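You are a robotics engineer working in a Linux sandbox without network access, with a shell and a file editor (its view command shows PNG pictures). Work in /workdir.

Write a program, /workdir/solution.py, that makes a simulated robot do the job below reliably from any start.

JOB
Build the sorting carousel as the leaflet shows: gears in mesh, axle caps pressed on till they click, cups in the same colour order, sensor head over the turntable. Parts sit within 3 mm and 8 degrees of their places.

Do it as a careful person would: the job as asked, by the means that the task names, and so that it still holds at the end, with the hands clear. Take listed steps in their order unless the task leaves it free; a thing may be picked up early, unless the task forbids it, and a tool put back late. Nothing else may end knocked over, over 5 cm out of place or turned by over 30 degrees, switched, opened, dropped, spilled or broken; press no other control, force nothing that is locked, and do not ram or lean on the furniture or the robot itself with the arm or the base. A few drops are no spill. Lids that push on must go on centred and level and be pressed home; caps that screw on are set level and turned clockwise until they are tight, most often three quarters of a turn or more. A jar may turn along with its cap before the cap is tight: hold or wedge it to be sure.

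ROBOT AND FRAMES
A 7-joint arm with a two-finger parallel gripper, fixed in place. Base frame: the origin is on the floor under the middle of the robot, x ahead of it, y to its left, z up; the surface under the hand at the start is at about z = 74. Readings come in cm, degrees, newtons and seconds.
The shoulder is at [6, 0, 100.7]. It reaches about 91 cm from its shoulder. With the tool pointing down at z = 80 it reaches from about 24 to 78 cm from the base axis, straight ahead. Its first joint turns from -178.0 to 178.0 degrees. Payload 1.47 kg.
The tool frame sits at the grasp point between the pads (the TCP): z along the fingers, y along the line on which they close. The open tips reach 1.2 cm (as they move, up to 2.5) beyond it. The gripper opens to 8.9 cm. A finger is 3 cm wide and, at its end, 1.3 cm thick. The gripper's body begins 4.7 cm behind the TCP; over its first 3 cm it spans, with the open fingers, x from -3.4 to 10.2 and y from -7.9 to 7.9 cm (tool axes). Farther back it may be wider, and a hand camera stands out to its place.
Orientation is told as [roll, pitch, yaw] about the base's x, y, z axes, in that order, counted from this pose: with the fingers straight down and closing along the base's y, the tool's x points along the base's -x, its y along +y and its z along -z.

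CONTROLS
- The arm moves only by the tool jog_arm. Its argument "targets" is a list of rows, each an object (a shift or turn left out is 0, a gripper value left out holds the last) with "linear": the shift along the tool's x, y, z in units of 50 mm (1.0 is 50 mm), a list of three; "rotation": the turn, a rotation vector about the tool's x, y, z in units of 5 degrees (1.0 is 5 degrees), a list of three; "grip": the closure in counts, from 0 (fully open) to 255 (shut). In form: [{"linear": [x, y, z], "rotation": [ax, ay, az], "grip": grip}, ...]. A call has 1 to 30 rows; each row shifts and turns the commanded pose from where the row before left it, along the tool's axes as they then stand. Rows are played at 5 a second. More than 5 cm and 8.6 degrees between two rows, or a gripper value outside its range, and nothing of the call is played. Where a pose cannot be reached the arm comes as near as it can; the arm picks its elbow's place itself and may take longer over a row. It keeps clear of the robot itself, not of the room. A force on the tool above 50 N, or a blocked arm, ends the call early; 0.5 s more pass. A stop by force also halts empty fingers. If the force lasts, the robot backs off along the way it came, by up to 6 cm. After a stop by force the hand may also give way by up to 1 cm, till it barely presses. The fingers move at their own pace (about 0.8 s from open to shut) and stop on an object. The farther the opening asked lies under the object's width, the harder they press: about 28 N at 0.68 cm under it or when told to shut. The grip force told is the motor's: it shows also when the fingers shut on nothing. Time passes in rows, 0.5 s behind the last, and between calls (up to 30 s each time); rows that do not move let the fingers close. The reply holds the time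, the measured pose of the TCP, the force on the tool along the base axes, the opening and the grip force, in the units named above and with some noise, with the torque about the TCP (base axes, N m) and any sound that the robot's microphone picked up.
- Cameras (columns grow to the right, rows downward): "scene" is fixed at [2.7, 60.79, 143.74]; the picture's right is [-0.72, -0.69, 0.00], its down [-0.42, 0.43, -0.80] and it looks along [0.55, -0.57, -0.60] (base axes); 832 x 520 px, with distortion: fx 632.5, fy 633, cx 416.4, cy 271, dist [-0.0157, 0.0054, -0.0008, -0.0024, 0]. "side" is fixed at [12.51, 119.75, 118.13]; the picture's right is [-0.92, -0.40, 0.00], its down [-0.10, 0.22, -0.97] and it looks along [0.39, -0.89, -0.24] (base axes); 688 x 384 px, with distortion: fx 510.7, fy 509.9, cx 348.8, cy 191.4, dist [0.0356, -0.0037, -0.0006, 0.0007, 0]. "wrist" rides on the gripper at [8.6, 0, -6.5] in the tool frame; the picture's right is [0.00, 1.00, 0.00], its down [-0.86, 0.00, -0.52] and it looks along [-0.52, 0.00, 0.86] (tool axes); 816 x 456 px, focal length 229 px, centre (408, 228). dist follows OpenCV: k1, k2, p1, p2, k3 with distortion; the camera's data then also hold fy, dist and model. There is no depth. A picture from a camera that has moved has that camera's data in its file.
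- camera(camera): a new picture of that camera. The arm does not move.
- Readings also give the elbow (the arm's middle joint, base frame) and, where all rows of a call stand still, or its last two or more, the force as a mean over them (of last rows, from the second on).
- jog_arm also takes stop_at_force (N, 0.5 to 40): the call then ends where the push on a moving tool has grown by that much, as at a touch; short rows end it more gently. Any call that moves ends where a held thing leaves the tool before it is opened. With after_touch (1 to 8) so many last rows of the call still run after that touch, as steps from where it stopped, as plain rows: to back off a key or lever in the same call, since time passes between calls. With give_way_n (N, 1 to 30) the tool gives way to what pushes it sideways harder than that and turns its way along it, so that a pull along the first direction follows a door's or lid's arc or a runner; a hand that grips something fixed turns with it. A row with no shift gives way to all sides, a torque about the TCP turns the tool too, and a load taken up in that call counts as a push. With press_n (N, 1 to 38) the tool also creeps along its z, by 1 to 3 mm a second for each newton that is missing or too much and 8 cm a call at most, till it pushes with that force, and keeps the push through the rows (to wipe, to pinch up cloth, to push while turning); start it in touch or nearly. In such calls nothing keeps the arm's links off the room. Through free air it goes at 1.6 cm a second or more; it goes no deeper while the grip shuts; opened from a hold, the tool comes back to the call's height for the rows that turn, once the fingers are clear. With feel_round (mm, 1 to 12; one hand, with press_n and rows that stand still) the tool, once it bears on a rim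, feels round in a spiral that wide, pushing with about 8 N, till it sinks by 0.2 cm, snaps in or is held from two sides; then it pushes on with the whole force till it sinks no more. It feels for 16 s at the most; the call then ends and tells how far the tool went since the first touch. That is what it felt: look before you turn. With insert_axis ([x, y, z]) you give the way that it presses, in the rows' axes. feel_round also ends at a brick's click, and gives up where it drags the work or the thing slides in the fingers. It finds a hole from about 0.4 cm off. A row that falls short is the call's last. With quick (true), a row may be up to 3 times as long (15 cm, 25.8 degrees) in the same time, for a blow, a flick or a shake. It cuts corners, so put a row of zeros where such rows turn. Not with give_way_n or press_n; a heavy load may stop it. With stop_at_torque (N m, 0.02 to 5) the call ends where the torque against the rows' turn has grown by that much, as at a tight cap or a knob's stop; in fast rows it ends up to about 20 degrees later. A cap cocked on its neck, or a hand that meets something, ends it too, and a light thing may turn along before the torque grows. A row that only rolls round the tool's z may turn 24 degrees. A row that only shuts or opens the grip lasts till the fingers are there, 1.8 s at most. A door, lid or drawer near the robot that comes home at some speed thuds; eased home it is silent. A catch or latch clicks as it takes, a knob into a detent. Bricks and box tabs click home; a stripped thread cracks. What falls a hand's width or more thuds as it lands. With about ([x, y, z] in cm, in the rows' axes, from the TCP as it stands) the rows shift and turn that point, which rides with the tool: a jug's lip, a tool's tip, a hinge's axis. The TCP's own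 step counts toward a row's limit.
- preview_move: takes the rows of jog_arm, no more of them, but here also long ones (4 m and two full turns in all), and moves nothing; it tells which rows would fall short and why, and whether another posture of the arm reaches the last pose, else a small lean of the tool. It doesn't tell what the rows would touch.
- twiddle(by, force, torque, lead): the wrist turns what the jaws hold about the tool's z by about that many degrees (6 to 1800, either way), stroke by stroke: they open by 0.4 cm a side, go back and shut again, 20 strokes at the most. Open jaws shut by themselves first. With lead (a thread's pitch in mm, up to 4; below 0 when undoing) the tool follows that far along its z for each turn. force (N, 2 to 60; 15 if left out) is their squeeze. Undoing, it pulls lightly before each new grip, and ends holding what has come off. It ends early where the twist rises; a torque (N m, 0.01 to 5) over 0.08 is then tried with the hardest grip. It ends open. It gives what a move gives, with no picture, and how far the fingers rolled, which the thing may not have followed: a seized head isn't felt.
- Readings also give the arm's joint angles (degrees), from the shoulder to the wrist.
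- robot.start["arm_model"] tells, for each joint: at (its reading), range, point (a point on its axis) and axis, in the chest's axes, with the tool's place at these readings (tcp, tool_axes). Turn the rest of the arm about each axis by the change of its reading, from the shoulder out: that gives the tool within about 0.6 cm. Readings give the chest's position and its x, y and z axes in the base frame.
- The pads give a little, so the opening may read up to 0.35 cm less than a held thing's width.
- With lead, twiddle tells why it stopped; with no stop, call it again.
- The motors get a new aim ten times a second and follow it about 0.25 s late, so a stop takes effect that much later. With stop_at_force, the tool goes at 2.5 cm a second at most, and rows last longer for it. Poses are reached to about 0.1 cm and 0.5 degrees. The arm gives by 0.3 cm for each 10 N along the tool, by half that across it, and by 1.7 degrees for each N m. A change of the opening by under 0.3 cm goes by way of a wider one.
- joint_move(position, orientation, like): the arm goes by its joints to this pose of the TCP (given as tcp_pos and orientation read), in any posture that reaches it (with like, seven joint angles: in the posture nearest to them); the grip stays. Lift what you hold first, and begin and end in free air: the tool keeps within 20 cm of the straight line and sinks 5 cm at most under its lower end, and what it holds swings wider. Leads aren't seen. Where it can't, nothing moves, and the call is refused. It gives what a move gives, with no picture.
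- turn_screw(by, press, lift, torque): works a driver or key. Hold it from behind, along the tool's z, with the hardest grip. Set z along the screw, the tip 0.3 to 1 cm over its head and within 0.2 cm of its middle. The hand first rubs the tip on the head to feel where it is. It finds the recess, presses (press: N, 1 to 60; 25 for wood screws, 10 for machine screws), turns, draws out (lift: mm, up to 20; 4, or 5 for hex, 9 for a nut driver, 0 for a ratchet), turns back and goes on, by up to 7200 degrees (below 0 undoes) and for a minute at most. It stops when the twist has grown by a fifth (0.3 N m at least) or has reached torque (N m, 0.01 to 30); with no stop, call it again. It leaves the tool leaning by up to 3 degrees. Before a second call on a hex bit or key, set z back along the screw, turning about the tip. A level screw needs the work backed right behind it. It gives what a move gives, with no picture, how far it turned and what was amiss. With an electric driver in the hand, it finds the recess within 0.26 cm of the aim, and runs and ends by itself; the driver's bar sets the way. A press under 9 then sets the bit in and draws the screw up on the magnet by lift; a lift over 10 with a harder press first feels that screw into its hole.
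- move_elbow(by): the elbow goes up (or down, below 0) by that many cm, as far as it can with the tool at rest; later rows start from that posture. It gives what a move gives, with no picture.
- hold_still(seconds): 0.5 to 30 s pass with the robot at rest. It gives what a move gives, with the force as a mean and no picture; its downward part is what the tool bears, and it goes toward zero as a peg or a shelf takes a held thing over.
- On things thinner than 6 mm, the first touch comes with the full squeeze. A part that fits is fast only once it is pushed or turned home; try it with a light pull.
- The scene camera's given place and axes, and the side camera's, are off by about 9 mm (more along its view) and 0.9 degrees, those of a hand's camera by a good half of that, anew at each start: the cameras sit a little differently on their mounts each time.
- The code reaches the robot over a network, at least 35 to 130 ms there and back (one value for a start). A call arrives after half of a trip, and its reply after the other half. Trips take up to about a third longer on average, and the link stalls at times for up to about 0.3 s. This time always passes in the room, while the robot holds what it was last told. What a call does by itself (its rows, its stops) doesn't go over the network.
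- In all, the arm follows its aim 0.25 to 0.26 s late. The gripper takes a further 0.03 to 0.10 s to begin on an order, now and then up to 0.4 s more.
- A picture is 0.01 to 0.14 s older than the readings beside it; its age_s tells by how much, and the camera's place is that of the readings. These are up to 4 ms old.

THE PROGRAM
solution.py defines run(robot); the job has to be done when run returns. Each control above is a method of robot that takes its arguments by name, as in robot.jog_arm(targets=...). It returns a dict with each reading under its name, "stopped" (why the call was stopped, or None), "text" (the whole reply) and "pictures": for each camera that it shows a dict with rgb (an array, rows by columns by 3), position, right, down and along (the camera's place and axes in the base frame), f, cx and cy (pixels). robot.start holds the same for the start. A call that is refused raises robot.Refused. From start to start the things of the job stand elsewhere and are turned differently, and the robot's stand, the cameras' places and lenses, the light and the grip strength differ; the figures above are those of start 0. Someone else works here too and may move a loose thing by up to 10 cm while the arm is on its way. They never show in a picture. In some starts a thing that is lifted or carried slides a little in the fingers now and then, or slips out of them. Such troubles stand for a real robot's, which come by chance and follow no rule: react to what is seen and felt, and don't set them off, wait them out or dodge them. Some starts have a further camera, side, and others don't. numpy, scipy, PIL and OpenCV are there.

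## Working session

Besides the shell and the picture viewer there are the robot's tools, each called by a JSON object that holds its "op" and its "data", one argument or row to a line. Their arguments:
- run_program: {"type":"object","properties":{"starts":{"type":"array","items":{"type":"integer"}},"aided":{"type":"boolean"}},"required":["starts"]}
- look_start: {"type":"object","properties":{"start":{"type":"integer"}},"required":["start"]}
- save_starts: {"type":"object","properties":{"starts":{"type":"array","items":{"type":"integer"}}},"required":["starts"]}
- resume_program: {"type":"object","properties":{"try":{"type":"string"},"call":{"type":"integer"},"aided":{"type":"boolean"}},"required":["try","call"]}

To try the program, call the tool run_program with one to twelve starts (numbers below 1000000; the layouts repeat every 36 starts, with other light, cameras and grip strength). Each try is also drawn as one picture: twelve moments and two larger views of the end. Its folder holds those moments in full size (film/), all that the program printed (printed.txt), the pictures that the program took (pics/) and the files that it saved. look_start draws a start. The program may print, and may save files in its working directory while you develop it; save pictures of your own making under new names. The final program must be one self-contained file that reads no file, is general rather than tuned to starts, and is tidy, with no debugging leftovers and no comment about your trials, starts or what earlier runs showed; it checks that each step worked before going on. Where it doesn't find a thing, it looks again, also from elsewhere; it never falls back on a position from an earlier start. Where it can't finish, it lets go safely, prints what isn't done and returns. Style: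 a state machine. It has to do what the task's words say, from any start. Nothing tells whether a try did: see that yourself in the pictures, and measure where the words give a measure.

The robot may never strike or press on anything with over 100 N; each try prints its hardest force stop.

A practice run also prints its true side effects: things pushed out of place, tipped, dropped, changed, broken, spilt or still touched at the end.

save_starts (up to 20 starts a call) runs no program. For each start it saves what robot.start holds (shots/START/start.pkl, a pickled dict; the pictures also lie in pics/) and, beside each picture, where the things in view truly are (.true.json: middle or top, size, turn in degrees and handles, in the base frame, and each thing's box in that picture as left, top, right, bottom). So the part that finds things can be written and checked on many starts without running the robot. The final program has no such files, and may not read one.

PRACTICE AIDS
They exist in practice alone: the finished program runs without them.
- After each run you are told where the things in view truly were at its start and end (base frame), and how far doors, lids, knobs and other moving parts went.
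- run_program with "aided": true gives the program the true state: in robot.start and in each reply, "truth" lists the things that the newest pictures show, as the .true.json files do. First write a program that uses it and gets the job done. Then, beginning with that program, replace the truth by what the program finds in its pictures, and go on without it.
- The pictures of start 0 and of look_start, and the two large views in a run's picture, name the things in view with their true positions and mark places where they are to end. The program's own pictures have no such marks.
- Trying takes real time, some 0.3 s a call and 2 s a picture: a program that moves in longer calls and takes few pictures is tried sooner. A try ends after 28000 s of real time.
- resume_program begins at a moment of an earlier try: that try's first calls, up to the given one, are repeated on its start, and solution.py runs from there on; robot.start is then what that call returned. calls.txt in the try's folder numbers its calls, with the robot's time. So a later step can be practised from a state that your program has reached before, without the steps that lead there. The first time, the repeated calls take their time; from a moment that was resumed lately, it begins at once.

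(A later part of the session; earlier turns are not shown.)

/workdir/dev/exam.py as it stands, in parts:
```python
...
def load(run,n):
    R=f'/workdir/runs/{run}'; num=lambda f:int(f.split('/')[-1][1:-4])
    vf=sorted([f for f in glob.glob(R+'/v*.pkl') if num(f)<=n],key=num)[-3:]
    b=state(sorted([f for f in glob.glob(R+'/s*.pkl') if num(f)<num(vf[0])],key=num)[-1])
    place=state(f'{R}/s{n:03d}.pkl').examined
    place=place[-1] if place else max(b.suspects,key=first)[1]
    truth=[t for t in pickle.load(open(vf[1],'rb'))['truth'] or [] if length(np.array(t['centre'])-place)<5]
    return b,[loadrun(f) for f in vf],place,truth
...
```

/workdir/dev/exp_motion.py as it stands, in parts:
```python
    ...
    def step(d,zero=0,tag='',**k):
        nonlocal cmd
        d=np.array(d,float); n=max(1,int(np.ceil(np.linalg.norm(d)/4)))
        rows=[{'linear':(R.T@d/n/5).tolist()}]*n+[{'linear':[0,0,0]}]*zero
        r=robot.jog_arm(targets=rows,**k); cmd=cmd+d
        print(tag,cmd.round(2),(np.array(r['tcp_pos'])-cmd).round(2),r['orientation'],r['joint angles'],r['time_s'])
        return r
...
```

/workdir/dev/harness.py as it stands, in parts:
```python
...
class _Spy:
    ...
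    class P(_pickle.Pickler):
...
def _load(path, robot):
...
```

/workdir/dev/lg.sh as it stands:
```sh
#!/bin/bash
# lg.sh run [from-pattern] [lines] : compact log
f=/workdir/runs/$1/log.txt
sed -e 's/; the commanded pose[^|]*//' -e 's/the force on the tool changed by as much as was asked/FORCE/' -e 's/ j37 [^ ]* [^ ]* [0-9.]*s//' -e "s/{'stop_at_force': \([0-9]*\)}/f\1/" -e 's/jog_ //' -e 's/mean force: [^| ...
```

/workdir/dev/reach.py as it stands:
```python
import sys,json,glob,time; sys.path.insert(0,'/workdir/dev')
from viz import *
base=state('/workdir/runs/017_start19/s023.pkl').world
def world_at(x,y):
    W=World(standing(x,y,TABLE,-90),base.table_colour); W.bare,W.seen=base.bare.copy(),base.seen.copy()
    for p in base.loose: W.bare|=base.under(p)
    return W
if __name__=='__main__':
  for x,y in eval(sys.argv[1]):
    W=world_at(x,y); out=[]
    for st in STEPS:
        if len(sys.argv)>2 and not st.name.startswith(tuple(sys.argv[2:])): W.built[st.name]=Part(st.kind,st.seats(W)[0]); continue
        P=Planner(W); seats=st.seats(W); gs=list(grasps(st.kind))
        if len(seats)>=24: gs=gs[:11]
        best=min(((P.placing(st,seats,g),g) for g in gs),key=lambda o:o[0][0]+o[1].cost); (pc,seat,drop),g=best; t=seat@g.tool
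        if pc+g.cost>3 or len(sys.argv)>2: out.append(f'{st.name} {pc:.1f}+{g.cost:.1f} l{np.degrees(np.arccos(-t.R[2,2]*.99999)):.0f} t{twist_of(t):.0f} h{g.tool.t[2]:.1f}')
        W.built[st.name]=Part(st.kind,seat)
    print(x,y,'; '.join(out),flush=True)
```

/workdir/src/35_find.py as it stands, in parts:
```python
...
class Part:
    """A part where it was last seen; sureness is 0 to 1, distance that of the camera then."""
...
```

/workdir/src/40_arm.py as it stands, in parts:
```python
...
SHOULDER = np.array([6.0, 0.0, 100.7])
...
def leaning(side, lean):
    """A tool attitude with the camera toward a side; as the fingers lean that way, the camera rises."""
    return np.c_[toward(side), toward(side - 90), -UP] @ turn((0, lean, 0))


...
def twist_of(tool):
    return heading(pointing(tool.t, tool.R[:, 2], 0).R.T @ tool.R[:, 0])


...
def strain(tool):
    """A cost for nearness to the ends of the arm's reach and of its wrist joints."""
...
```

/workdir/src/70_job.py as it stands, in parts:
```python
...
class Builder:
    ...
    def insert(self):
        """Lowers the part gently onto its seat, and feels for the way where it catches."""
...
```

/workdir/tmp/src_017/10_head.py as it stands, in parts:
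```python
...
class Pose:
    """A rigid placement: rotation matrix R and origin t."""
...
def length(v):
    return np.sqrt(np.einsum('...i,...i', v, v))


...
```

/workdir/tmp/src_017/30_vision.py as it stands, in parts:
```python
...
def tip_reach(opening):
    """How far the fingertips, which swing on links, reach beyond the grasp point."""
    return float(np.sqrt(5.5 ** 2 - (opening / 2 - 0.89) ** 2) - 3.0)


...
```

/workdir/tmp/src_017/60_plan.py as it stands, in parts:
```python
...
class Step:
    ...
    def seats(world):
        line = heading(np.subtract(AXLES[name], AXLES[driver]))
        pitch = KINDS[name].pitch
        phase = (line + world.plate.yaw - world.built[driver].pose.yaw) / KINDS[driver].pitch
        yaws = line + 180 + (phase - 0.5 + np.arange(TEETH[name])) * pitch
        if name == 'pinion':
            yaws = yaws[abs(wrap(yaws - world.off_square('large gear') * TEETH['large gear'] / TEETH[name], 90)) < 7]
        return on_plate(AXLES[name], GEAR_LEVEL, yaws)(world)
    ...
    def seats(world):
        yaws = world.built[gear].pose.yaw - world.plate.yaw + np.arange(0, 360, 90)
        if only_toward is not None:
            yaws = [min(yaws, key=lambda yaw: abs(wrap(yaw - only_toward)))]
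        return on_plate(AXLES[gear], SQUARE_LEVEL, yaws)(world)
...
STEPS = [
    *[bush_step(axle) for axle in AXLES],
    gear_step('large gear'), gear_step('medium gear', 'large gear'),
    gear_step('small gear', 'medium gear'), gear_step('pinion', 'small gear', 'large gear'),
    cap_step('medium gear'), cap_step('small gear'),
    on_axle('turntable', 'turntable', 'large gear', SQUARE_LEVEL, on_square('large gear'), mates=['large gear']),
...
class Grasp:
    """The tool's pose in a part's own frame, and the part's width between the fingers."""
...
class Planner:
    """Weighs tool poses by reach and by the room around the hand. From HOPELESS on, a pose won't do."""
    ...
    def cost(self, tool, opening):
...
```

```bash
cd /workdir; cat > tmp/t1.py <<'E'
import sys; sys.path.insert(0,'/workdir/dev')
from reach import *
for x,y in [(71,9.6),(76,9.6),(66,9.6),(71,-10.4),(56,-10.4),(56,9.6)]:
    W=world_at(x,y)
    for st in STEPS[:-2]: W.built[st.name]=Part(st.kind,st.seats(W)[0])
    st=STEPS[-2]; P=Planner(W); print(x,y)
    for hold in (6,7.3,8.3):
        row=''
        for L in (-28,-35,-45,-55):
            R=leaning(0,L); g=Grasp(Pose(R,np.array([-.5,0,hold])-R@(-1.5,0,tip_reach(1.4))),1.4,0)
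            cs=[P.cost(s@g.tool,2.1) for s in st.seats(W)]
            row+=f'  L{L}: '+' '.join(f'{min(c,99):4.1f}' for c in cs)
        print(' h',hold,row)
    row=''
    for L in (65,75,85):
        R=leaning(0,L); g=Grasp(Pose(R,np.array([.5,0,10.3])-R@(1.5,0,tip_reach(1.4))),1.4,0)
        cs=[P.cost(s@g.tool,2.1) for s in st.seats(W)]
        row+=f'  L{L}: '+' '.join(f'{min(c,99):4.1f}' for c in cs)
    print(' top  ',row)
E
python tmp/t1.py
```

```text
71 9.6
 h 6   L-28: 46.7 52.7 21.6 47.5  L-35: 99.0 63.4 26.3 58.8  L-45: 99.0 77.6 32.8 81.5  L-55: 99.0 90.3 39.1 89.6
 h 7.3   L-28:  0.0 53.5 22.4 11.3  L-35: 58.8 64.1 26.9 11.4  L-45: 99.0 78.1 33.2 43.0  L-55: 99.0 90.6 39.2 71.5
 h 8.3   L-28:  0.0 54.2 23.0 11.3  L-35:  1.7 64.7 27.4 11.3  L-45: 99.0 78.6 33.6 11.7  L-55: 99.0 90.9 39.4 13.4
 top     L65: 44.9  0.4 42.1 99.0  L75: 50.1  0.9 98.7 99.0  L85: 54.6 43.8 99.0 99.0
76 9.6
 h 6   L-28: 47.2 70.4 37.7 52.9  L-35: 99.0 81.2 42.1 59.0  L-45: 99.0 95.5 48.2 81.7  L-55: 99.0 99.0 54.2 84.6
 h 7.3   L-28:  0.6 71.1 38.4 11.6  L-35: 59.2 81.9 42.7 11.6  L-45: 99.0 96.0 48.6 43.2  L-55: 99.0 99.0 54.3 71.9
 h 8.3   L-28:  0.7 71.8 39.0 11.6  L-35:  2.1 82.4 43.2 11.6  L-45: 99.0 96.5 49.0 11.9  L-55: 99.0 99.0 54.4 13.8
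 top     L65: 59.6  0.3 42.3 99.0  L75: 64.6  0.8 99.0 99.0  L85: 68.9 42.6 99.0 99.0
66 9.6
 h 6   L-28: 46.7 76.4  0.4 52.3  L-35: 99.0 45.6 10.8 59.9  L-45: 99.0 59.7 17.7 81.1  L-55: 99.0 72.3 24.4 89.1
 h 7.3   L-28:  0.0 35.9  0.5 11.0  L-35: 58.8 46.4 11.5 11.1  L-45: 99.0 60.3 18.2 42.4  L-55: 99.0 72.6 24.5 67.4
 h 8.3   L-28:  0.0 36.6  0.6 11.0  L-35:  1.7 47.0 12.1 11.1  L-45: 99.0 60.7 18.6 11.3  L-55: 99.0 72.9 24.8 13.0
 top     L65: 30.5  0.5 42.1 95.1  L75: 36.1  1.0 98.8 99.0  L85: 40.9 43.8 99.0 99.0
71 -10.4
 h 6   L-28: 46.7 42.3  0.0 56.6  L-35: 99.0 53.5  0.0 63.5  L-45: 99.0 68.2  0.0 85.3  L-55: 99.0 81.5  0.1 89.2
 h 7.3   L-28:  0.0 43.2  0.0 15.2  L-35: 58.8 54.2  0.0 16.0  L-45: 99.0 68.8  0.0 46.7  L-55: 99.0 81.9  0.1 76.6
 h 8.3   L-28:  0.0 43.9  0.0 15.2  L-35:  1.7 54.8  0.0 15.9  L-45: 99.0 69.3  0.0 15.4  L-55: 99.0 82.2  0.1 18.0
 top     L65:  0.5 15.3 42.1 99.0  L75: 10.6 15.0 99.0 99.0  L85: 14.6 47.9 99.0 99.0
56 -10.4
 h 6   L-28: 46.7 36.2  0.0 57.3  L-35: 99.0 48.8  0.0 63.7  L-45: 99.0 82.7  0.0 85.1  L-55: 99.0 99.0  0.0 88.7
 h 7.3   L-28:  0.0  0.0  0.0 15.7  L-35: 58.8  0.0  0.0 16.1  L-45: 99.0 44.9  0.0 46.9  L-55: 99.0 83.3  0.0 76.3
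 h 8.3   L-28:  0.0  0.0  0.0 15.6  L-35:  1.7  0.0  0.0 15.8  L-45: 99.0 14.4  0.0 15.5  L-55: 99.0 29.1  0.0 18.3
 top     L65:  0.3 14.8 42.4 53.6  L75:  0.3 15.1 99.0 62.4  L85:  0.4 48.0 99.0 70.3
56 9.6
 h 6   L-28: 46.7 36.2  0.0 46.4  L-35: 99.0 59.3  0.0 57.7  L-45: 99.0 90.5  0.0 80.0  L-55: 99.0 99.0  0.0 88.1
 h 7.3   L-28:  0.0  0.0  0.0 10.2  L-35: 58.8 11.4  0.0 10.3  L-45: 99.0 27.7  0.0 41.6  L-55: 99.0 95.2  0.0 70.0
 h 8.3   L-28:  0.0  0.0  0.0 10.1  L-35:  1.7 12.1  0.0 10.3  L-45: 99.0 25.4  0.0 10.3  L-55: 99.0 39.2  0.0 11.9
 top     L65:  0.3  0.6 42.3 58.4  L75: 10.1 10.4 99.0 66.6  L85: 15.2 44.7 99.0 73.6
```

```bash
cd /workdir; dev/lg.sh 018_start10 'DROP bush for the large' 75 230 | grep -v -e '^scan' -e '^#[0-9]* [0-9]* t .* o 8.8. $' | head -50
```

```text
DROP bush for the large gear [-0.75 2.1 13.9 ]
carry [bush for the large gear] ->30 cpu 0.6 AttributeError("'Builder' object has no attribute 'in_hand'")
TROUBLE dropped
#31 1 t 98.0 [63.08, 10.42, 87.85] err [ 0.01 -0.07 0.15] F [0.3, 0.0, 0.3] o 2.51 
#32 3 t 99.3 [63.08, 10.42, 87.85] err [ 0.01 -0.07 0.15] F [-0.1, -0.1, 0.3] o 2.51 
recover [bush for the large gear] ->33 cpu 0.0 
search [bush for the large gear] ->33 cpu 0.3 
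examine [bush for the large gear] ->41 cpu 4.6 sure 0.87 [ 0.87 413. 0.79] at [59.55 11.88 75.88] askew 88 low 0.98
#42 21 t 132.4 [58.91, 13.17, 84.29] err [0.48 1.27 1.44] F [3.4, 12.2, 17.3] o 3.65 
#43 3 t 134.2 [58.9, 13.01, 84.35] err [0.47 1.11 1.5 ] F [4.5, 21.9, 27.3] o 3.84 
rescue [bush for the large gear] ->43 cpu 2.1 cost 40.89 lean 16 slant -0.03 twist 25 put 3.1 lean -26 askew 46
TROUBLE the arm did not get there (None)
#44 5 t 135.8 [58.03, 10.85, 85.84] err [-0.92 -1.83 -1.7 ] F [-0.4, 0.1, 0.6] o 3.21 
#45 4 t 137.2 [59.02, 12.75, 87.53] err [ 0.07 0.07 -0.01] F [-0.4, -0.4, 0.4] o 3.21 
recover [bush for the large gear] ->46 cpu 0.0 
search [bush for the large gear] ->46 cpu 0.3 
examine [bush for the large gear] ->54 cpu 5.4 sure 0.86 [ 0.86 402. 0.8 ] at [59.55 11.87 75.83] askew 90 low 0.94
#55 30 t 171.9 [58.68, 11.96, 87.68] err [0.01 0. 0.07] F [0.1, -0.2, -0.6] o 3.22 
#56 17 t 176.7 [58.95, 13.37, 84.26] err [0.54 1.27 1.5 ] F [7.2, 12.9, 18.8] o 3.63 
#57 3 t 178.2 [58.89, 13.31, 84.41] err [0.48 1.21 1.65] F [9.6, 22.6, 30.2] o 3.49 
rescue [bush for the large gear] ->57 cpu 2.1 cost 42.84 lean -18 slant 0.01 twist -153 put 1.4 lean 58 askew 14
TROUBLE the arm did not get there (None)
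#58 5 t 179.8 [58.12, 11.0, 85.73] err [-0.76 -1.95 -1.79] F [1.1, -0.3, 0.7] o 3.12 
#59 4 t 181.3 [58.75, 13.03, 87.61] err [-0.13 0.08 0.09] F [-0.2, 0.1, -0.1] o 3.12 
recover [bush for the large gear] ->60 cpu 0.0 
search [bush for the large gear] ->60 cpu 0.3 
examine [bush for the large gear] ->68 cpu 4.9 sure 0.78 [ 0.78 424. 0.8 ] at [59.56 11.86 75.9 ] askew 88 low 1.00
#69 28 t 217.1 [58.57, 13.22, 82.5] err [0.27 0. 0.04] F [-1.0, -0.6, -1.3] o 3.13 
rescue [bush for the large gear] ->69 cpu 2.2 cost 45.42 lean 44 slant 0.16 twist 23 put 1.6 lean -26 askew 22
#70 4 t 218.6 [58.32, 12.97, 81.44] err [ 0.06 -0.08 0.08] F [0.1, 0.8, -0.5] o 3.13 
#71 10 f8 t 221.2 [57.95, 12.75, 78.15] err [-0.18 0.3 0.69] F [-0.7, 0.6, 0.3] o 3.13 stopped in row 10: FORCE
TROUBLE the fingers met something
SKIP bush for the large gear
#72 7 t 223.2 [58.01, 12.56, 87.82] err [ 0.04 -0.18 0.06] F [-0.2, 0.3, 0.5] o 3.13 
give_up [bush for the large gear] ->73 cpu 0.0 
inspect [bush for the medium gear] ->73 cpu 0.0 
choose [bush for the medium gear] ->73 cpu 0.0 
#74 18 t 230.1 [45.56, 3.13, 81.65] err [-0.01 -0.05 -0.05] F [-0.2, -0.3, 0.2] o 3.17 
approach [bush for the medium gear] ->75 cpu 3.7 [45.61 3.11 74.69] yaw -0.0 sure 0.86 cost 0.96 lean 0 twist 49
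#76 4 t 234.2 [45.67, 3.06, 80.61] err [ 0.06 -0.05 0.01] F [-0.2, 0.6, 0.5] o 3.17 
#77 10 f8 t 236.8 [45.61, 3.12, 76.74] err [0. 0.01 0.04] F [-0.4, 0.2, -0.6] o 3.17 
#78 1 t 238.0 [45.61, 3.12, 76.74] err [-0. 0.01 0.01] F [-0.3, -0.1, -0.5] o 1.8 
#79 13 t 241.6 [58.31, 6.67, 87.37] err [ 0.05 -0.12 0.03] F [-0.4, 0.0, -1.0] o 8.88 heard: thud
DROP bush for the medium gear [ 2.99 -2.71 13.37]
carry [bush for the medium gear] ->79 cpu 0.3 AttributeError("'Builder' object has no attribute 'in_hand'")
TROUBLE dropped
#80 1 t 243.0 [58.28, 6.69, 87.31] err [ 0.02 -0.1 -0.03] F [0.0, -0.1, 0.5] o 2.47 
#81 3 t 244.2 [58.28, 6.69, 87.31] err [ 0.02 -0.1 -0.03] F [1.0, 0.3, -0.5] o 2.47 
recover [bush for the medium gear] ->82 cpu 0.0 
search [bush for the medium gear] ->82 cpu 0.4 
```

```bash
cd /workdir; cat dev/exam.py; dev/sum.sh 018_start10 2>/dev/null | sed -n '8,12p;$p' | cut -c1-500;  dev/sum.sh 018_start10 | grep -E '^(SKIP )?(mast|sensor)' | cut -c1-600
```

```text
"""exam.py RUN:N ... : replays examine at state N (the call number at which it ended)"""
import sys,glob,time; sys.path.insert(0,'/workdir/dev')
from viz import *
def load(run,n):
    R=f'/workdir/runs/{run}'; num=lambda f:int(f.split('/')[-1][1:-4])
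    vf=sorted([f for f in glob.glob(R+'/v*.pkl') if num(f)<=n],key=num)[-3:]
    b=state(sorted([f for f in glob.glob(R+'/s*.pkl') if num(f)<num(vf[0])],key=num)[-1])
    place=state(f'{R}/s{n:03d}.pkl').examined
    place=place[-1] if place else max(b.suspects,key=first)[1]
    truth=[t for t in pickle.load(open(vf[1],'rb'))['truth'] or [] if length(np.array(t['centre'])-place)<5]
    return b,[loadrun(f) for f in vf],place,truth
def redo(run,n):
    b,vs,place,truth=load(run,n); k=b.step.kind; t=time.time()
    p=fit_fallen(vs,[b.world.unexplained(v,k) for v in vs],k,place,b.world.assembly())
    return b,vs,p,truth,time.time()-t
if __name__=='__main__':
    ims=[]
    for a in sys.argv[1:]:
        run,n=a.split(':'); run=run.replace('_','_start'); b,vs,p,truth,dt=redo(run,int(n)); k=p.kind
        best={}
        for ev,q in fit_fallen.found:
            key=round(k.askew(q.pose.R)/30)*30
            best[key]=max(best.get(key,0),ev)
        print(a,k.name,f'{p.sureness:.2f}',np.round(p.info,2),p.middle.round(2),f'a{k.askew(p.pose.R):.0f}/{heading(p.pose.R[:,2]):.0f} low {p.corners[:,2].min()-TABLE:.2f} {dt:.0f}s',[(t['centre'],t.get('tilt')) for t in truth],' '.join(f'{a}:{q:.1f}' for a,q in sorted(best.items())))
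        ims+=[overlay(v,k.shape,p.pose,200,text=a) for v in vs]
    grid(ims,6)
large: !!the part is not to be seen on its seat!! E#300 0.86/a0/z0.96 R1.57/l10>10/a0 <put_down310> E#318 0.74/a0/z0.00 A0.81/c0.13/l0 C#326 c0.00 0.73/0.75 g-0.31 K#338 [0.22 0.18 0.15 0.24 0.18 0.15 0.21 0.15 0.15 0.23 0.2 0.15]
SKIP large gear: !!the part is not to be seen on its seat!!
SKIP medium gear: <give_up340> I0.22/-12.5,0.25/-0.3,0.23/-4.0 !!the large gear is not to be seen in its !! I0.23/-15.0,0.21/-11.4,0.24/-1.0 !!the large gear is not to be seen in its !! I0.25/-0.7,0.25/2.3,0.24/-0.1 !!the large gear is not to be seen in its !! I0.24/7.6,0.26/-0.3,0.25/3.0 !!the large gear is not to be seen in its !! I0.23/-0.3,0.23/-11.5,0.25/-0.4 !!the large gear is not to be seen in its !! I0.21/-8.2,0.21/-0.2,0.24/-1.1 !!the large gear is not to be seen in its !!
SKIP small gear: <give_up388> I0.07/-1.1,0.10/-2.9,0.03/-1.2 !!the medium gear is not to be seen in its!! I0.07/-1.5,0.08/-1.8,0.03/6.6 !!the medium gear is not to be seen in its!! I0.08/-1.3,0.09/-2.9,0.03/-7.3 !!the medium gear is not to be seen in its!! I0.07/-1.1,0.07/-2.3,0.03/7.1 !!the medium gear is not to be seen in its!! I0.07/-0.6,0.07/-3.3,0.03/-6.7 !!the medium gear is not to be seen in its!! I0.07/3.7,0.07/-3.0,0.04/-8.2 !!the medium gear is not to be seen in its!!
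SKIP pinion: <give_up436> I0.02/-11.1,0.16/22.3,0.00/0.9,0.16/36.4,0.02/-1.0,0.23/-5.3 !!the small gear is not to be seen in its !! I0.01/11.2,0.14/-11.5,0.00/1.3,0.16/44.9,0.02/-0.4,0.20/-4.1 !!the small gear is not to be seen in its !! I0.01/-2.2,0.17/10.8,0.00/0.7,0.14/36.2,0.03/-7.9,0.20/-4.0 !!the small gear is not to be seen in its !! I0.01/-8.6,0.14/-0.4,0.00/-0.1,0.17/41.8,0.03/-8.8,0.21/-3.4 !!the small gear is not to be seen in its !! I0.02/10.2,0.14/22.2,0.00/2.3,0.17/35.9,0.04/0.7,0.
 <finish2225>
mast: <give_up1675> E#1698 0.97/a0/z0.00 A0.72/c0.71/l45 C#1705 c0.13 0.83/0.90 !!dropped!! E#1716 0.94/a0/z0.94 R4.00/l55>52/a3 <put_down1727> E#1737 0.99/a0/z0.00 A0.81/c0.21/l45 C#1745 c0.13 0.83/0.90 g0.07 K#1751 [0.9 0.9 0.82]
SKIP sensor head: A0.90/c0.12/l0 C#1760 c0.00 0.83/0.90 !!dropped!! E#1775 0.86/a178/z-0.22 R8.95/l-23>58/a98 <put_down1786> E#1801 0.82/a90/z-0.04 R1.86/l54>-26/a10 <put_down1813> E#1821 0.92/a91/z-0.07 R2.50/l-19>58/a14 <put_down1832> E#1840 0.83/a0/z0.00 A0.77/c0.12/l0 C#1849 c0.00 0.62/0.64 FEEL FEEL FEEL g1.84 !!the part does not go home!! <put_down1865> E#1873 0.85/a0/z0.00 A0.82/c0.12/l0 C#1881 c0.00 0.49/0.56 FEEL FEEL FEEL g1.82 !!the part does not go home!!
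sensor head: <give_up2138> <finish2140> K#2147 [0.07 0.07 0.08 0.25 0.09 0.07 0.09 0.1 0.1 0.15 0.17 0.23]
sensor head: !!the part is not to be seen on its seat!! E#2157 0.79/a84/z-0.11 R78.71/l-0>58/a26 !!the part is out of reach!! E#2167 0.90/a170/z-0.05 R10.00/l14>-26/a130 <put_down2177> E#2185 0.80/a89/z-0.08 R2.72/l-17>58/a14 <put_down2196> E#2209 0.88/a0/z0.00 A0.94/c0.12/l0 C#2217 c0.00 0.93/0.86 g0.05 K#2223 [0.99 0.88 0.28]
```

```bash
cd /workdir; python dev/exam.py 018_10:1775 018_10:1801 018_10:1821 018_10:1840 018_10:1873 018_10:2209 018_11:1292 018_11:1329 2>&1 | cut -c1-220
```

```text
018_10:1775 sensor head 0.86 [  0.86 681.     0.85] [41.37 14.09 75.03] a178/35 low -0.22 40s [] 0:20.3 30:12.6 60:11.8 90:22.4 120:9.4 150:11.0 180:22.5
018_10:1801 sensor head 0.82 [  0.82 734.     0.72] [ 66.39 -13.55  77.35] a90/-162 low -0.04 40s [] 0:0.0 30:2.4 60:5.6 90:22.3 120:5.6 150:1.9 180:0.2
018_10:1821 sensor head 0.92 [  0.92 734.     0.85] [ 60.96 -13.33  75.15] a91/-103 low -0.07 39s [] 0:22.5 30:9.9 60:14.1 90:25.0 120:14.1 150:10.9 180:24.9
018_10:1840 sensor head 0.83 [  0.83 834.     0.86] [ 66.93 -13.44  75.17] a1/-55 low -0.10 43s [] 0:23.9 30:12.0 60:14.6 90:23.0 120:11.7 150:10.7 180:23.8
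018_10:1873 sensor head 0.85 [  0.85 834.     0.85] [ 64.08 -13.3   75.18] a0/-21 low -0.04 42s [] 0:24.4 30:13.7 60:12.8 90:23.5 120:14.1 150:14.3 180:7.7
018_10:2209 sensor head 0.88 [  0.88 834.     0.78] [ 66.95 -13.32  75.19] a0/15 low -0.03 40s [] 0:25.4 30:12.4 60:9.9 90:19.7 120:12.7 150:17.1 180:10.5
018_11:1292 sensor head 0.90 [  0.9  681.     0.87] [67.1  29.96 75.12] a179/35 low -0.09 39s [] 0:21.5 30:10.9 60:14.6 90:22.9 120:11.3 150:13.4 180:23.6
018_11:1329 sensor head 0.83 [  0.83 736.     0.76] [ 68.76 -16.09  77.42] a90/-42 low 0.02 41s [] 0:0.0 30:0.9 60:2.7 90:22.5 120:3.6 150:0.6 180:0.0
```

View /workdir/tmp/a.png

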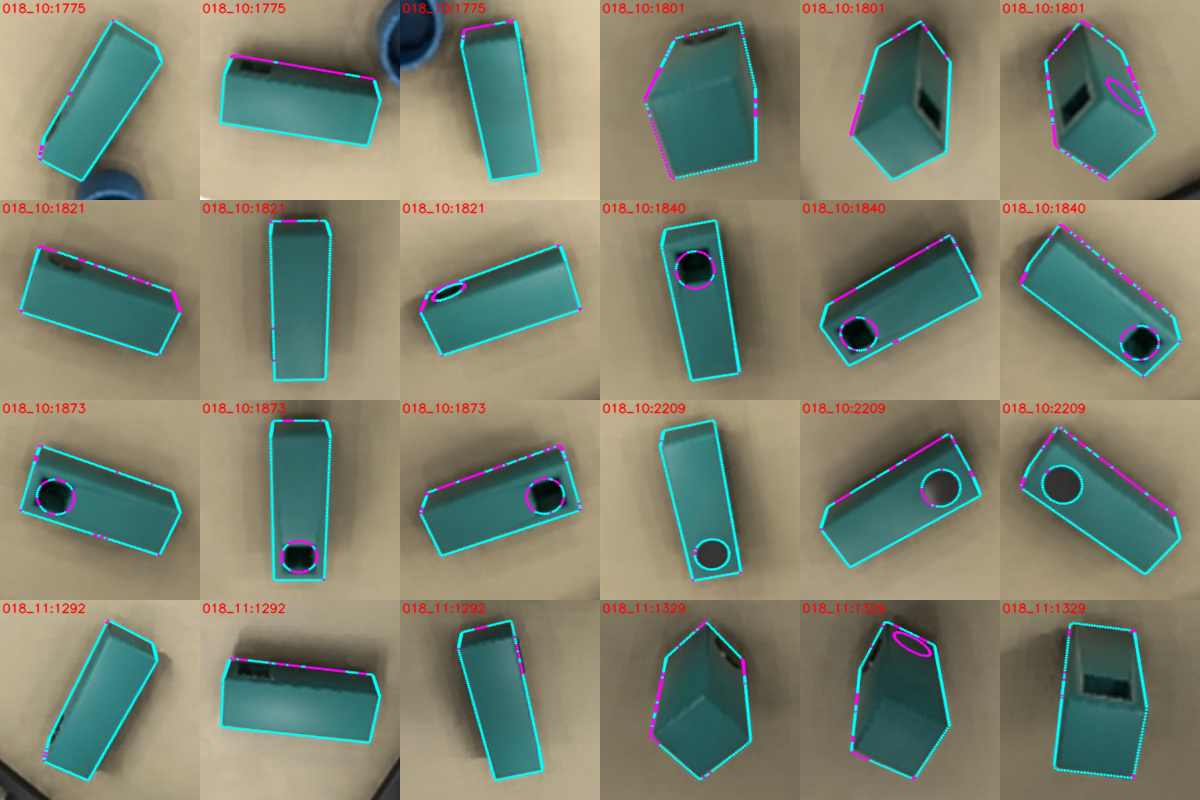

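```bash
cd /workdir; python dev/exam.py 018_11:626 018_11:648 018_11:669 018_11:700 018_11:719 018_11:421 017_20:268 018_11:345 2>&1 | cut -c1-220; dev/lg.sh 018_start11 'examine \[cap for the pinion\] ->626' 16 200;  dev/lg.sh 018_start11 'examine \[cap for the pinion\] ->669' 12 220
```

```text
018_11:626 cap 0.96 [  0.96 415.     0.75] [ 48.52 -29.7   74.88] a92/-39 low -0.01 10s [] 0:15.7 30:12.8 60:16.8 90:19.6 120:16.1 150:11.0 180:13.8
018_11:648 cap 0.98 [  0.98 555.     0.7 ] [62.85 31.81 74.79] a178/-22 low -0.01 8s [] 0:19.8 30:14.0 60:13.2 90:11.8 120:10.7 150:12.1 180:23.0
018_11:669 cap 0.93 [  0.93 457.     0.75] [62.63 31.73 74.95] a89/-3 low 0.06 10s [] 0:14.1 30:14.3 60:16.0 90:19.9 120:14.7 150:11.4 180:12.1
018_11:700 cap 0.82 [  0.92 555.     0.66] [52.38 34.29 74.79] a179/-22 low 0.00 11s [] 0:16.9 30:11.3 60:11.6 90:12.7 120:11.2 150:12.2 180:19.3
018_11:719 cap 0.87 [  0.87 456.     0.78] [62.57 31.39 74.87] a88/-1 low -0.03 10s [] 0:13.5 30:13.7 60:14.6 90:18.5 120:14.2 150:11.5 180:11.9
018_11:421 cap 0.94 [  0.94 456.     0.75] [ 68.94 -13.03  74.92] a89/-43 low 0.02 9s [] 0:13.7 30:13.4 60:14.4 90:20.0 120:14.0 150:12.3 180:11.8
017_20:268 cap 1.00 [  1.   421.     0.71] [47.24 22.95 74.92] a90/-96 low 0.04 10s [] 0:15.1 30:13.2 60:16.3 90:20.5 120:12.0 150:10.8 180:12.9
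018_11:345 cap 0.93 [  0.93 455.     0.75] [53.33 28.62 74.94] a91/-153 low 0.05 9s [] 0:14.4 30:10.1 60:16.1 90:19.8 120:12.4 150:10.2 180:12.6
examine [cap for the pinion] ->626 cpu 13.6 sure 0.96 [ 0.96 415. 0.75] at [ 48.52 -29.7 74.88] askew 92 low -0.01
#627 30 t 1838.8 [61.12, 9.55, 88.27] err [ 0.08 -0.05 0.11] F [0.7, 0.2, -0.6] o 3.2 
#628 19 t 1843.2 [48.76, -30.48, 81.91] err [-0.06 -0.01 -0.08] F [-0.2, -0.2, -0.2] o 3.2 
rescue [cap for the pinion] ->628 cpu 1.3 cost 4.14 lean -8 slant -0.06 twist 4 put 1.9 lean 58 askew 26
#629 4 t 1844.6 [48.82, -30.37, 80.9] err [-0.04 0.05 0.01] F [0.4, -0.5, -0.6] o 3.2 
#630 10 f8 t 1847.2 [49.0, -30.23, 76.96] err [ 0. 0.02 -0.03] F [-0.4, -0.8, 0.2] o 3.2 
#631 1 t 1848.4 [49.02, -30.22, 76.95] err [ 0.02 0.01 -0.02] F [0.6, 0.4, -1.1] o 1.81 
#632 24 t 1855.5 [61.45, 31.53, 88.0] err [-0.01 -0.1 0.12] F [0.3, 0.8, -0.5] o 1.76 
#633 6 t 1857.3 [61.49, 31.65, 79.65] err [ 0.03 0.02 -0.05] F [0.9, -0.5, 0.9] o 1.76 
#634 8 f4 t 1859.9 [61.55, 31.67, 76.69] err [0.09 0.04 0.04] F [0.2, 0.1, -0.2] o 1.76 stopped in row 8: FORCE
#635 1 t 1860.9 [61.55, 31.67, 76.69] err [ 0.01 0. -0.01] F [0.1, 0.5, 0.8] o 2.5 
#636 8 t 1863.1 [61.56, 31.67, 87.84] err [ 0.02 0. -0.04] F [0.4, 0.0, 0.0] o 2.5 
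#637 1 t 1864.5 [61.56, 31.67, 87.83] err [ 0.01 0. -0.03] F [-0.1, -0.1, 0.2] o 8.87 
put_down [cap for the pinion] ->637 cpu 1.7 
search [cap for the pinion] ->637 cpu 0.4 
#638 7 t 1866.9 [61.5, 31.65, 104.02] err [-0.05 -0.02 0.02] F [-0.5, 0.3, -0.1] o 8.87 
#639 11 t 1869.7 [46.96, 9.73, 104.11] err [-0.08 0.12 0.11] F [0.0, -0.3, 0.4] o 8.87 
examine [cap for the pinion] ->669 cpu 13.3 sure 0.93 [ 0.93 457. 0.75] at [62.63 31.73 74.95] askew 89 low 0.06
#670 19 t 2010.4 [63.26, 31.54, 81.76] err [ 0.06 -0.08 -0.03] F [-0.4, -0.4, -0.1] o 3.13 
rescue [cap for the pinion] ->670 cpu 1.4 cost 3.32 lean -5 slant -0.01 twist 32 put 2.2 lean 58 askew 26
#671 4 t 2011.8 [63.19, 31.63, 80.68] err [-0.01 -0.01 -0.01] F [0.0, 0.4, 0.0] o 3.13 
#672 10 f8 t 2014.4 [63.15, 31.73, 76.87] err [-0.05 0.05 0.08] F [0.1, 0.4, 0.0] o 3.13 
#673 2 t 2015.4 [63.15, 31.63, 76.84] err [-0.05 -0.05 0.05] F [-0.9, -0.1, 0.1] o 3.13 
#674 1 t 2016.6 [63.16, 31.65, 76.77] err [-0.02 -0. -0.05] F [-0.5, 0.7, -0.3] o 1.79 
#675 18 t 2022.2 [61.68, 31.61, 87.87] err [ 0. -0.01 -0.01] F [-0.3, 0.2, 0.7] o 1.79 
#676 6 t 2024.0 [61.67, 31.63, 79.73] err [-0.01 0.01 0.03] F [0.2, 0.2, 0.3] o 0.01 heard: thud | stopped in row 6: the held thing left the tool
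put_down [cap for the pinion] ->676 cpu 1.4 
TROUBLE the arm did not get there (stopped in row 6: the held thing left the tool
#677 1 t 2025.2 [61.66, 31.62, 79.73] err [-0.01 -0.01 0. ] F [0.2, 0.3, -0.1] o 2.45 
#678 6 t 2027.0 [61.56, 31.56, 87.92] err [-0.11 -0.07 0.04] F [0.5, -0.7, 0.1] o 2.45 
```

View /workdir/tmp/a.png

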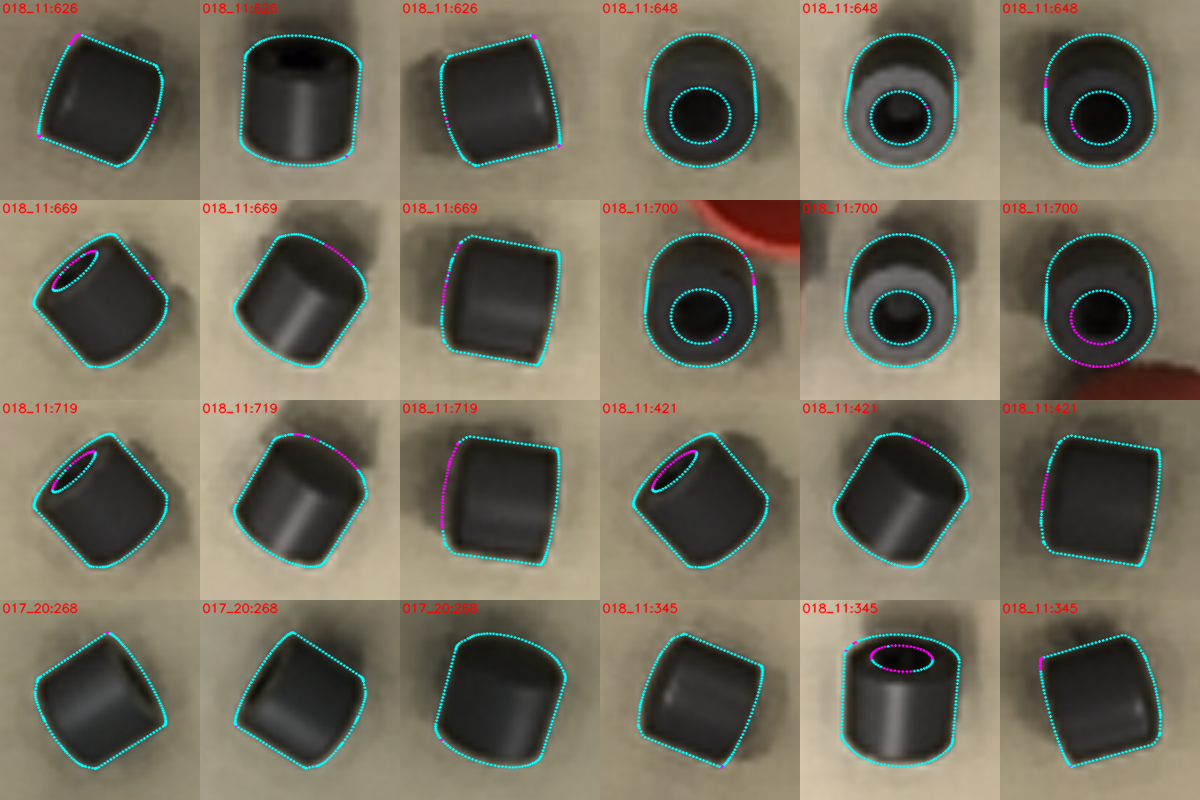

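```bash
cd /workdir; grep -n -B4 "left the tool" runs/018_start11/log.txt | grep -v -e TROUBLE -e '^--' -e camera | sed -e 's/; the commanded pose[^|]*//' -e 's/  */ /g' -e 's/ j37 [^ ]* [^ ]* [0-9.]*s//' | grep -E '#[0-9]+ ' | cut -c1-190; echo; grep -h '^DROP' runs/018_start1[01]/log.txt | tr -s ' ' | tr '\n' ';' | cut -c1-1500; echo; dev/sum.sh 018_start10 | grep -E '^(SKIP )?(yellow)' | cut -c1-700
```

```text
753- #483 jog_ 10 {'stop_at_force': 8} t 1394.2 [69.34, 30.82, 78.02] err [ 0.06 -0.01 -0.08] F [-0.6, 0.5, 0.0] o 4.16 
754- #484 jog_ 2 t 1395.2 [69.23, 30.85, 78.03] err [-0.05 0.02 -0.07] F [-0.3, -0.2, 0.4] o 4.16 
755- #485 jog_ 1 t 1396.3 [69.29, 30.9, 78.18] err [0.03 0.06 0.13] F [0.2, -0.3, 1.4] o 2.8 mean force: [-0.17, 0.11, 0.81]
757: #486 jog_ 13 t 1398.7 [68.9, 28.54, 88.91] err [ 3.17 15.5 0.13] F [1.9, -0.9, 0.3] o 0.0 stopped in row 8: the held thing left the tool
783- #502 jog_ 4 t 1459.0 [69.08, 30.76, 82.08] err [-0.03 0.06 0.08] F [-0.5, 0.5, 0.0] o 4.13 
784- #503 jog_ 10 {'stop_at_force': 8} t 1461.5 [69.08, 30.76, 78.07] err [-0.03 0.06 -0.03] F [0.0, 0.4, 0.0] o 4.13 
785- #504 jog_ 1 t 1462.7 [69.09, 30.76, 78.11] err [-0. 0.03 0.03] F [-0.8, -0.2, 1.1] o 2.79 mean force: [0.17, -0.07, 0.18]
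787: #505 jog_ 13 t 1465.1 [68.95, 28.27, 88.89] err [ 3.25 15.24 0.18] F [1.1, -1.8, 0.8] o 0.0 stopped in row 8: the held thing left the tool
1043- #673 jog_ 2 t 2015.4 [63.15, 31.63, 76.84] err [-0.05 -0.05 0.05] F [-0.9, -0.1, 0.1] o 3.13 
1044- #674 jog_ 1 t 2016.6 [63.16, 31.65, 76.77] err [-0.02 -0. -0.05] F [-0.5, 0.7, -0.3] o 1.79 mean force: [0.12, 0.17, 0.23]
1046- #675 jog_ 18 t 2022.2 [61.68, 31.61, 87.87] err [ 0. -0.01 -0.01] F [-0.3, 0.2, 0.7] o 1.79 
1047: #676 jog_ 6 t 2024.0 [61.67, 31.63, 79.73] err [-0.01 0.01 0.03] F [0.2, 0.2, 0.3] o 0.01 heard: thud | stopped in row 6: the held thing left the tool
1207- #778 jog_ 4 t 2394.8 [50.11, 13.62, 81.03] err [ 0.02 -0.05 0.02] F [-0.6, 0.3, -0.9] o 5.39 
1208- #779 jog_ 10 {'stop_at_force': 8} t 2397.4 [49.95, 13.64, 77.08] err [-0.06 0.06 -0.03] F [-0.3, -0.3, 0.1] o 5.39 
1209- #780 jog_ 1 t 2399.1 [49.98, 13.64, 77.09] err [ 0. 0.02 -0. ] F [0.5, 0.8, 0.3] o 3.96 mean force: [-0.16, 0.04, 0.02]
1211: #781 jog_ 30 t 2404.2 [55.9, 4.04, 89.26] err [-10.4 16.76 1.13] F [-0.2, -0.2, -0.4] o 0.0 heard: thud | stopped in row 16: the held thing left the tool
1802- #1176 jog_ 4 t 3788.3 [58.81, -8.67, 81.11] err [ 0.01 -0. 0.02] F [0.3, -0.6, -0.2] o 3.77 
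1803- #1177 jog_ 10 {'stop_at_force': 8} t 3790.9 [58.81, -8.7, 77.14] err [ 0.01 -0.03 -0.05] F [-0.6, 0.8, 0.3] o 3.77 
1804- #1178 jog_ 1 t 3792.1 [58.8, -8.71, 77.15] err [-0.01 -0.02 -0.01] F [-0.1, -0.6, 0.2] o 2.42 mean force: [0.0, 0.09, 0.02]
1806: #1179 jog_ 17 t 3794.2 [59.1, -7.63, 89.87] err [ -6.95 -28.54 0.22] F [0.9, 1.5, 0.3] o 0.0 stopped in row 8: the held thing left the tool

DROP bush for the large gear [-0.75 2.1 13.9 ];DROP bush for the medium gear [ 2.99 -2.71 13.37];DROP bush for the small gear [-13.98 -10.11 13.15];DROP bush for the pinion [ 6.82 -11.74 13.11];DROP large gear [ 3.57 1.34 14.45];DROP cap for the medium gear [ 4.68 -3.51 13.48];DROP cap for the small gear [-3.89 -9.83 13.37];DROP cap for the large gear [-29.14 -5.61 13.78];DROP mast [-4.92 -4.18 17.78];DROP sensor head [-6.1 -9.03 22.44];DROP bush for the large gear [12.97 -7.31 13.48];DROP bush for the medium gear [ 17.03 -13.86 13.38];DROP bush for the small gear [ 2.22 -1.9 13.39];DROP bush for the pinion [ 4.14 -11.11 13.36];DROP large gear [ 8.21 1.82 14.41];DROP medium gear [15.31 1.31 13.27];DROP small gear [14.01 -2.8 13.04];DROP pinion [ 25.39 -12.84 14.49];DROP cap for the medium gear [-9.38 -4.86 13.27];DROP cap for the small gear [ 4.99 -14.33 13.35];DROP turntable [-12.2 1.34 14.69];DROP crank [ 8.14 -3.08 13.11];DROP cap for the large gear [-12.19 -10.05 13.59];DROP cap for the pinion [ 32.14 -20.1 14.12];DROP red cup [-13.02 -5.58 14.71];DROP green cup [-2.12 -7.8 15.03];DROP blue cup [-8.63 -7.14 14.91];DROP yellow cup [-2.1 -3.48 14.79];DROP mast [-11.55 -2.25 18.53];DROP sensor head [ 9.96 -4.01 15.67];

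SKIP yellow cup: <give_up1627> I0.09/22.8,0.08/3.3,0.11/13.3 !!the turntable is not to be seen in its p!! I0.09/23.6,0.08/3.8,0.10/-1.4 !!the turntable is not to be seen in its p!! I0.10/23.0,0.08/4.1,0.11/13.0 !!the turntable is not to be seen in its p!! I0.09/23.8,0.09/3.9,0.12/12.3 !!the turntable is not to be seen in its p!! I0.09/22.2,0.07/4.0,0.11/12.7 !!the turntable is not to be seen in its p!! I0.09/26.7,0.08/3.6,0.11/13.3 !!the turntable is not to be seen in its p!!
yellow cup: <give_up2047> <finish2049> K#2056 [0.12 0.12 0.13 0.12 0.14 0.14 0.06 0.03 0.06 0.13 0.14 0.15]
SKIP yellow cup: !!the part is not to be seen on its seat!! !!the part is not to be found!! !!the part is not to be found!! !!the part is not to be found!! !!the part is not to be found!! !!the part is not to be found!!
```

```bash
cd /workdir; cat > tmp/t1.py <<'E'
import sys,glob; sys.path.insert(0,'/workdir/dev')
from viz import *
import re
for R in ('018_start11','018_start10','017_start18','017_start19','017_start20','017_start14'):
    D='/workdir/runs/'+R; num=lambda f:int(f.split('/s')[-1][:-4])
    fs=sorted(glob.glob(D+'/s*.pkl'),key=num); was=False; print(R)
    for f in fs:
        b,name,n=S._load(f,None); a=b.arm
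        if a.contorted and not was and n>5:
            t=a.aim; print(' ',n,name,b.step and b.step.name,np.round(a.joints).astype(int),'r',round(length((t.t-SHOULDER)[:2])),'z',round(t.t[2]),'lean',round(np.degrees(np.arccos(-t.R[2,2]*.9999))),'twist',round(twist_of(t)),'strain',round(strain(t),1))
        was=a.contorted
E
python tmp/t1.py; python - <<'E'
import pickle
d=pickle.load(open('/workdir/shots/0/start.pkl','rb')); 
for j in d['arm_model']['joints'] if 'joints' in d['arm_model'] else d['arm_model'].items(): print(j)
print({k:v for k,v in d['arm_model'].items() if k!='joints'})
E
```

```text
018_start11
  637 scan cap for the pinion [ 95  54 -65 124   5 -12  56] r 64 z 88 lean 58 twist 31 strain 0.0
  658 scan cap for the pinion [ 95  55 -72 122 -32 -12  91] r 64 z 88 lean 58 twist 31 strain 0.0
  676 recover cap for the pinion [ 93  78 -78 113 -57 -22 134] r 64 z 80 lean 58 twist 31 strain 0.2
  857 scan blue cup [ -74   55   56   99 -142  -12   80] r 63 z 88 lean 58 twist -31 strain 0.0
  990 pick mast [ 26  20   4 137   9 -12  -8] r 56 z 82 lean 35 twist 0 strain 1.9
  1004 scan mast [ 27  11   6 136 -31  -3  26] r 56 z 88 lean 36 twist 0 strain 0.9
  1038 pick mast [ 41  15  -5 145  -7 -16   6] r 52 z 82 lean 35 twist 0 strain 0.1
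  1052 scan mast [ 31  10   4 138 -15  -4  12] r 56 z 88 lean 36 twist 0 strain 0.8
  1067 pick mast [ 40  15  -4 144  -8 -15   7] r 52 z 82 lean 35 twist 0 strain 0.0
  1083 scan mast [ 25  10   8 137 -27  -3  22] r 56 z 88 lean 36 twist 0 strain 0.8
  1096 pick mast [ 47  16 -13 144 -17 -16  16] r 52 z 82 lean 35 twist 0 strain 0.1
  1110 scan mast [ 26  11   7 136 -30  -3  25] r 56 z 88 lean 36 twist 0 strain 0.9
  1144 pick mast [ 26  16  18 143  28 -16 -25] r 52 z 82 lean 35 twist 0 strain 0.1
  1304 scan sensor head [ 54  52 -71 125 -20 -10  78] r 63 z 89 lean 58 twist 31 strain 0.0
  1356 examine sensor head [  88   24 -121  150   42   28    4] r 42 z 89 lean 20 twist 35 strain 0.0
  1368 pick sensor head [ 47  53 -64 122 -20 -12  77] r 64 z 85 lean 54 twist 30 strain 0.0
018_start10
  260 scan large gear [-83  54  68 130   2 -15 -64] r 61 z 87 lean 58 twist -31 strain 0.0
  1362 scan cap for the pinion [ 154   41 -140  166   45   35    4] r 33 z 89 lean 20 twist 35 strain 0.3
  1425 examine cap for the pinion [-113   36  132  160  -48   33   -1] r 36 z 89 lean 20 twist -35 strain 0.0
  1679 scan mast [-111   41  132  162  -52   37   36] r 35 z 89 lean 20 twist 0 strain 0.1
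  1756 carry sensor head [  74  -34 -118  130  -47   42  -24] r 45 z 77 lean 1 twist -58 strain 0.0
  1786 scan sensor head [  94  -51 -109  131    3  -12  -63] r 61 z 89 lean 58 twist -31 strain 0.0
  1995 check blue cup [-120   25  132  147  -38   30   28] r 44 z 94 lean 25 twist 0 strain 0.0
  2196 scan sensor head [-84  51  70 130   0 -12 -60] r 61 z 89 lean 58 twist -31 strain 0.0
017_start18
  422 scan mast [-123  -36  135  104   52   26  -70] r 66 z 89 lean 30 twist -35 strain 0.0
017_start19
  486 scan mast [ 156   51 -133  167   54   43  -38] r 32 z 89 lean 20 twist 0 strain 0.5
  576 examine mast [ 103   27 -128  154   43   29  -66] r 40 z 89 lean 20 twist -35 strain 0.0
  617 examine mast [  90   27 -131  155   42   28  -30] r 40 z 89 lean 20 twist 0 strain 0.0
  729 scan mast [ 116   76 -119  164   74   71  -51] r 32 z 89 lean 20 twist 0 strain 0.4
017_start20
  178 pick cap for the medium gear [   0   -2   11  148  133   -6 -124] r 38 z 82 lean 30 twist -1 strain 0.4
  510 examine mast [-88  -3 150 138   6  10 105] r 53 z 90 lean 30 twist 110 strain 0.0
  813 examine mast [  60   16 -110  144   33   25  -24] r 46 z 89 lean 20 twist 0 strain 0.0
017_start14
  379 recover mast [ -7  58 -19  86 -14 -18  30] r 79 z 82 lean 55 twist 5 strain 0.1
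  437 scan mast [ 123   36 -131  159   49   34  -35] r 37 z 89 lean 20 twist 0 strain 0.0
('at', [87.12, -36.07, -68.19, 112.57, -33.43, 83.8, -152.4])
('range', [[-175.0, 175.0], [-116.0, 118.0], [-175.0, 175.0], [-3.0, 181.0], [-175.0, 175.0], [-95.0, 178.0], [-175.0, 175.0]])
('point', [[6.0, 0.0, 0.0], [6.0, 0.0, 0.0], [5.13, -17.23, 23.68], [10.08, -15.9, 24.83], [42.86, -3.62, 27.56], [42.86, -3.62, 27.56], [49.6, -0.11, 17.86]])
('axis', [[0.0, 0.0, 1.0], [-0.9987, 0.0503, 0.0], [-0.0296, -0.5881, 0.8083], [-0.3334, 0.7682, 0.5466], [0.8815, 0.4596, -0.1082], [-0.4624, 0.8867, -0.0013], [0.0004, -0.0013, -1.0]])
('slides', [False, False, False, False, False, False, False])
('tcp', [49.61, -0.13, 2.88])
('tool_axes', [[-1.0, 0.0011, -0.0004], [0.0011, 1.0, -0.0013], [0.0004, -0.0013, -1.0]])
{'at': [87.12, -36.07, -68.19, 112.57, -33.43, 83.8, -152.4], 'range': [[-175.0, 175.0], [-116.0, 118.0], [-175.0, 175.0], [-3.0, 181.0], [-175.0, 175.0], [-95.0, 178.0], [-175.0, 175.0]], 'point': [[6.0, 0.0, 0.0], [6.0, 0.0, 0.0], [5.13, -17.23, 23.68], [10.08, -15.9, 24.83], [42.86, -3.62, 27.56], [42.86, -3.62, 27.56], [49.6, -0.11, 17.86]], 'axis': [[0.0, 0.0, 1.0], [-0.9987, 0.0503, 0.0], [-0.0296, -0.5881, 0.8083], [-0.3334, 0.7682, 0.5466], [0.8815, 0.4596, -0.1082], [-0.4624, 0.8867, -0.0013], [0.0004, -0.0013, -1.0]], 'slides': [False, False, False, False, False, False, False], 'tcp': [49.61, -0.13, 2.88], 'tool_axes': [[-1.0, 0.0011, -0.0004], [0.0011, 1.0, -0.0013], [0.0004, -0.0013, -1.0]]}
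```

```bash
cd /workdir; python dev/exam.py 018_10:226 018_10:246 018_10:106 018_10:90 018_11:775 018_11:845 018_11:921 018_11:326 2>&1 | cut -c1-220
```

```text
018_10:226 large gear 0.45 [   0.45 1982.      0.82] [64.51  9.26 76.77] a146/60 low 0.80 25s [] 0:2.7 30:3.2 60:2.2 90:1.2 120:8.7 150:20.1 180:12.8
018_10:246 large gear 0.40 [   0.4  1977.      0.81] [ 71.09 -13.92  75.57] a149/91 low -0.45 27s [] 0:4.9 30:4.3 60:2.3 90:0.9 120:2.5 150:18.0 180:11.0
018_10:106 bush 0.82 [  0.82 472.     0.71] [54.41  5.58 75.65] a4/-116 low 0.90 4s [] 0:17.9 30:11.3 60:12.6 90:9.5
018_10:90 bush 0.79 [  0.79 386.     0.76] [59.56 11.88 75.92] a89/-13 low 1.02 3s [] 0:8.5 30:10.8 60:10.7 90:15.5
018_11:775 green cup 0.73 [  0.73 879.     0.88] [50.39 13.12 75.05] a173/152 low -0.35 11s [] 0:21.2 30:12.3 60:11.3 90:9.7 120:11.5 150:14.0 180:21.7
018_11:845 blue cup 0.80 [  0.8  879.     0.81] [55.53 14.36 75.01] a179/-89 low -0.22 11s [] 0:21.6 30:11.4 60:9.7 90:9.4 120:10.2 150:12.7 180:23.8
018_11:921 yellow cup 0.93 [  0.93 840.     0.87] [59.36 21.56 76.26] a1/-168 low 1.05 12s [] 0:26.8 30:13.9 60:12.8 90:9.4 120:15.2 150:15.6 180:25.4
018_11:326 cap 0.84 [  0.85 508.     0.69] [63.42 30.7  75.14] a111/-140 low 0.12 8s [] 0:13.9 30:10.3 60:16.7 90:13.2 120:18.8 150:9.4 180:12.0
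```

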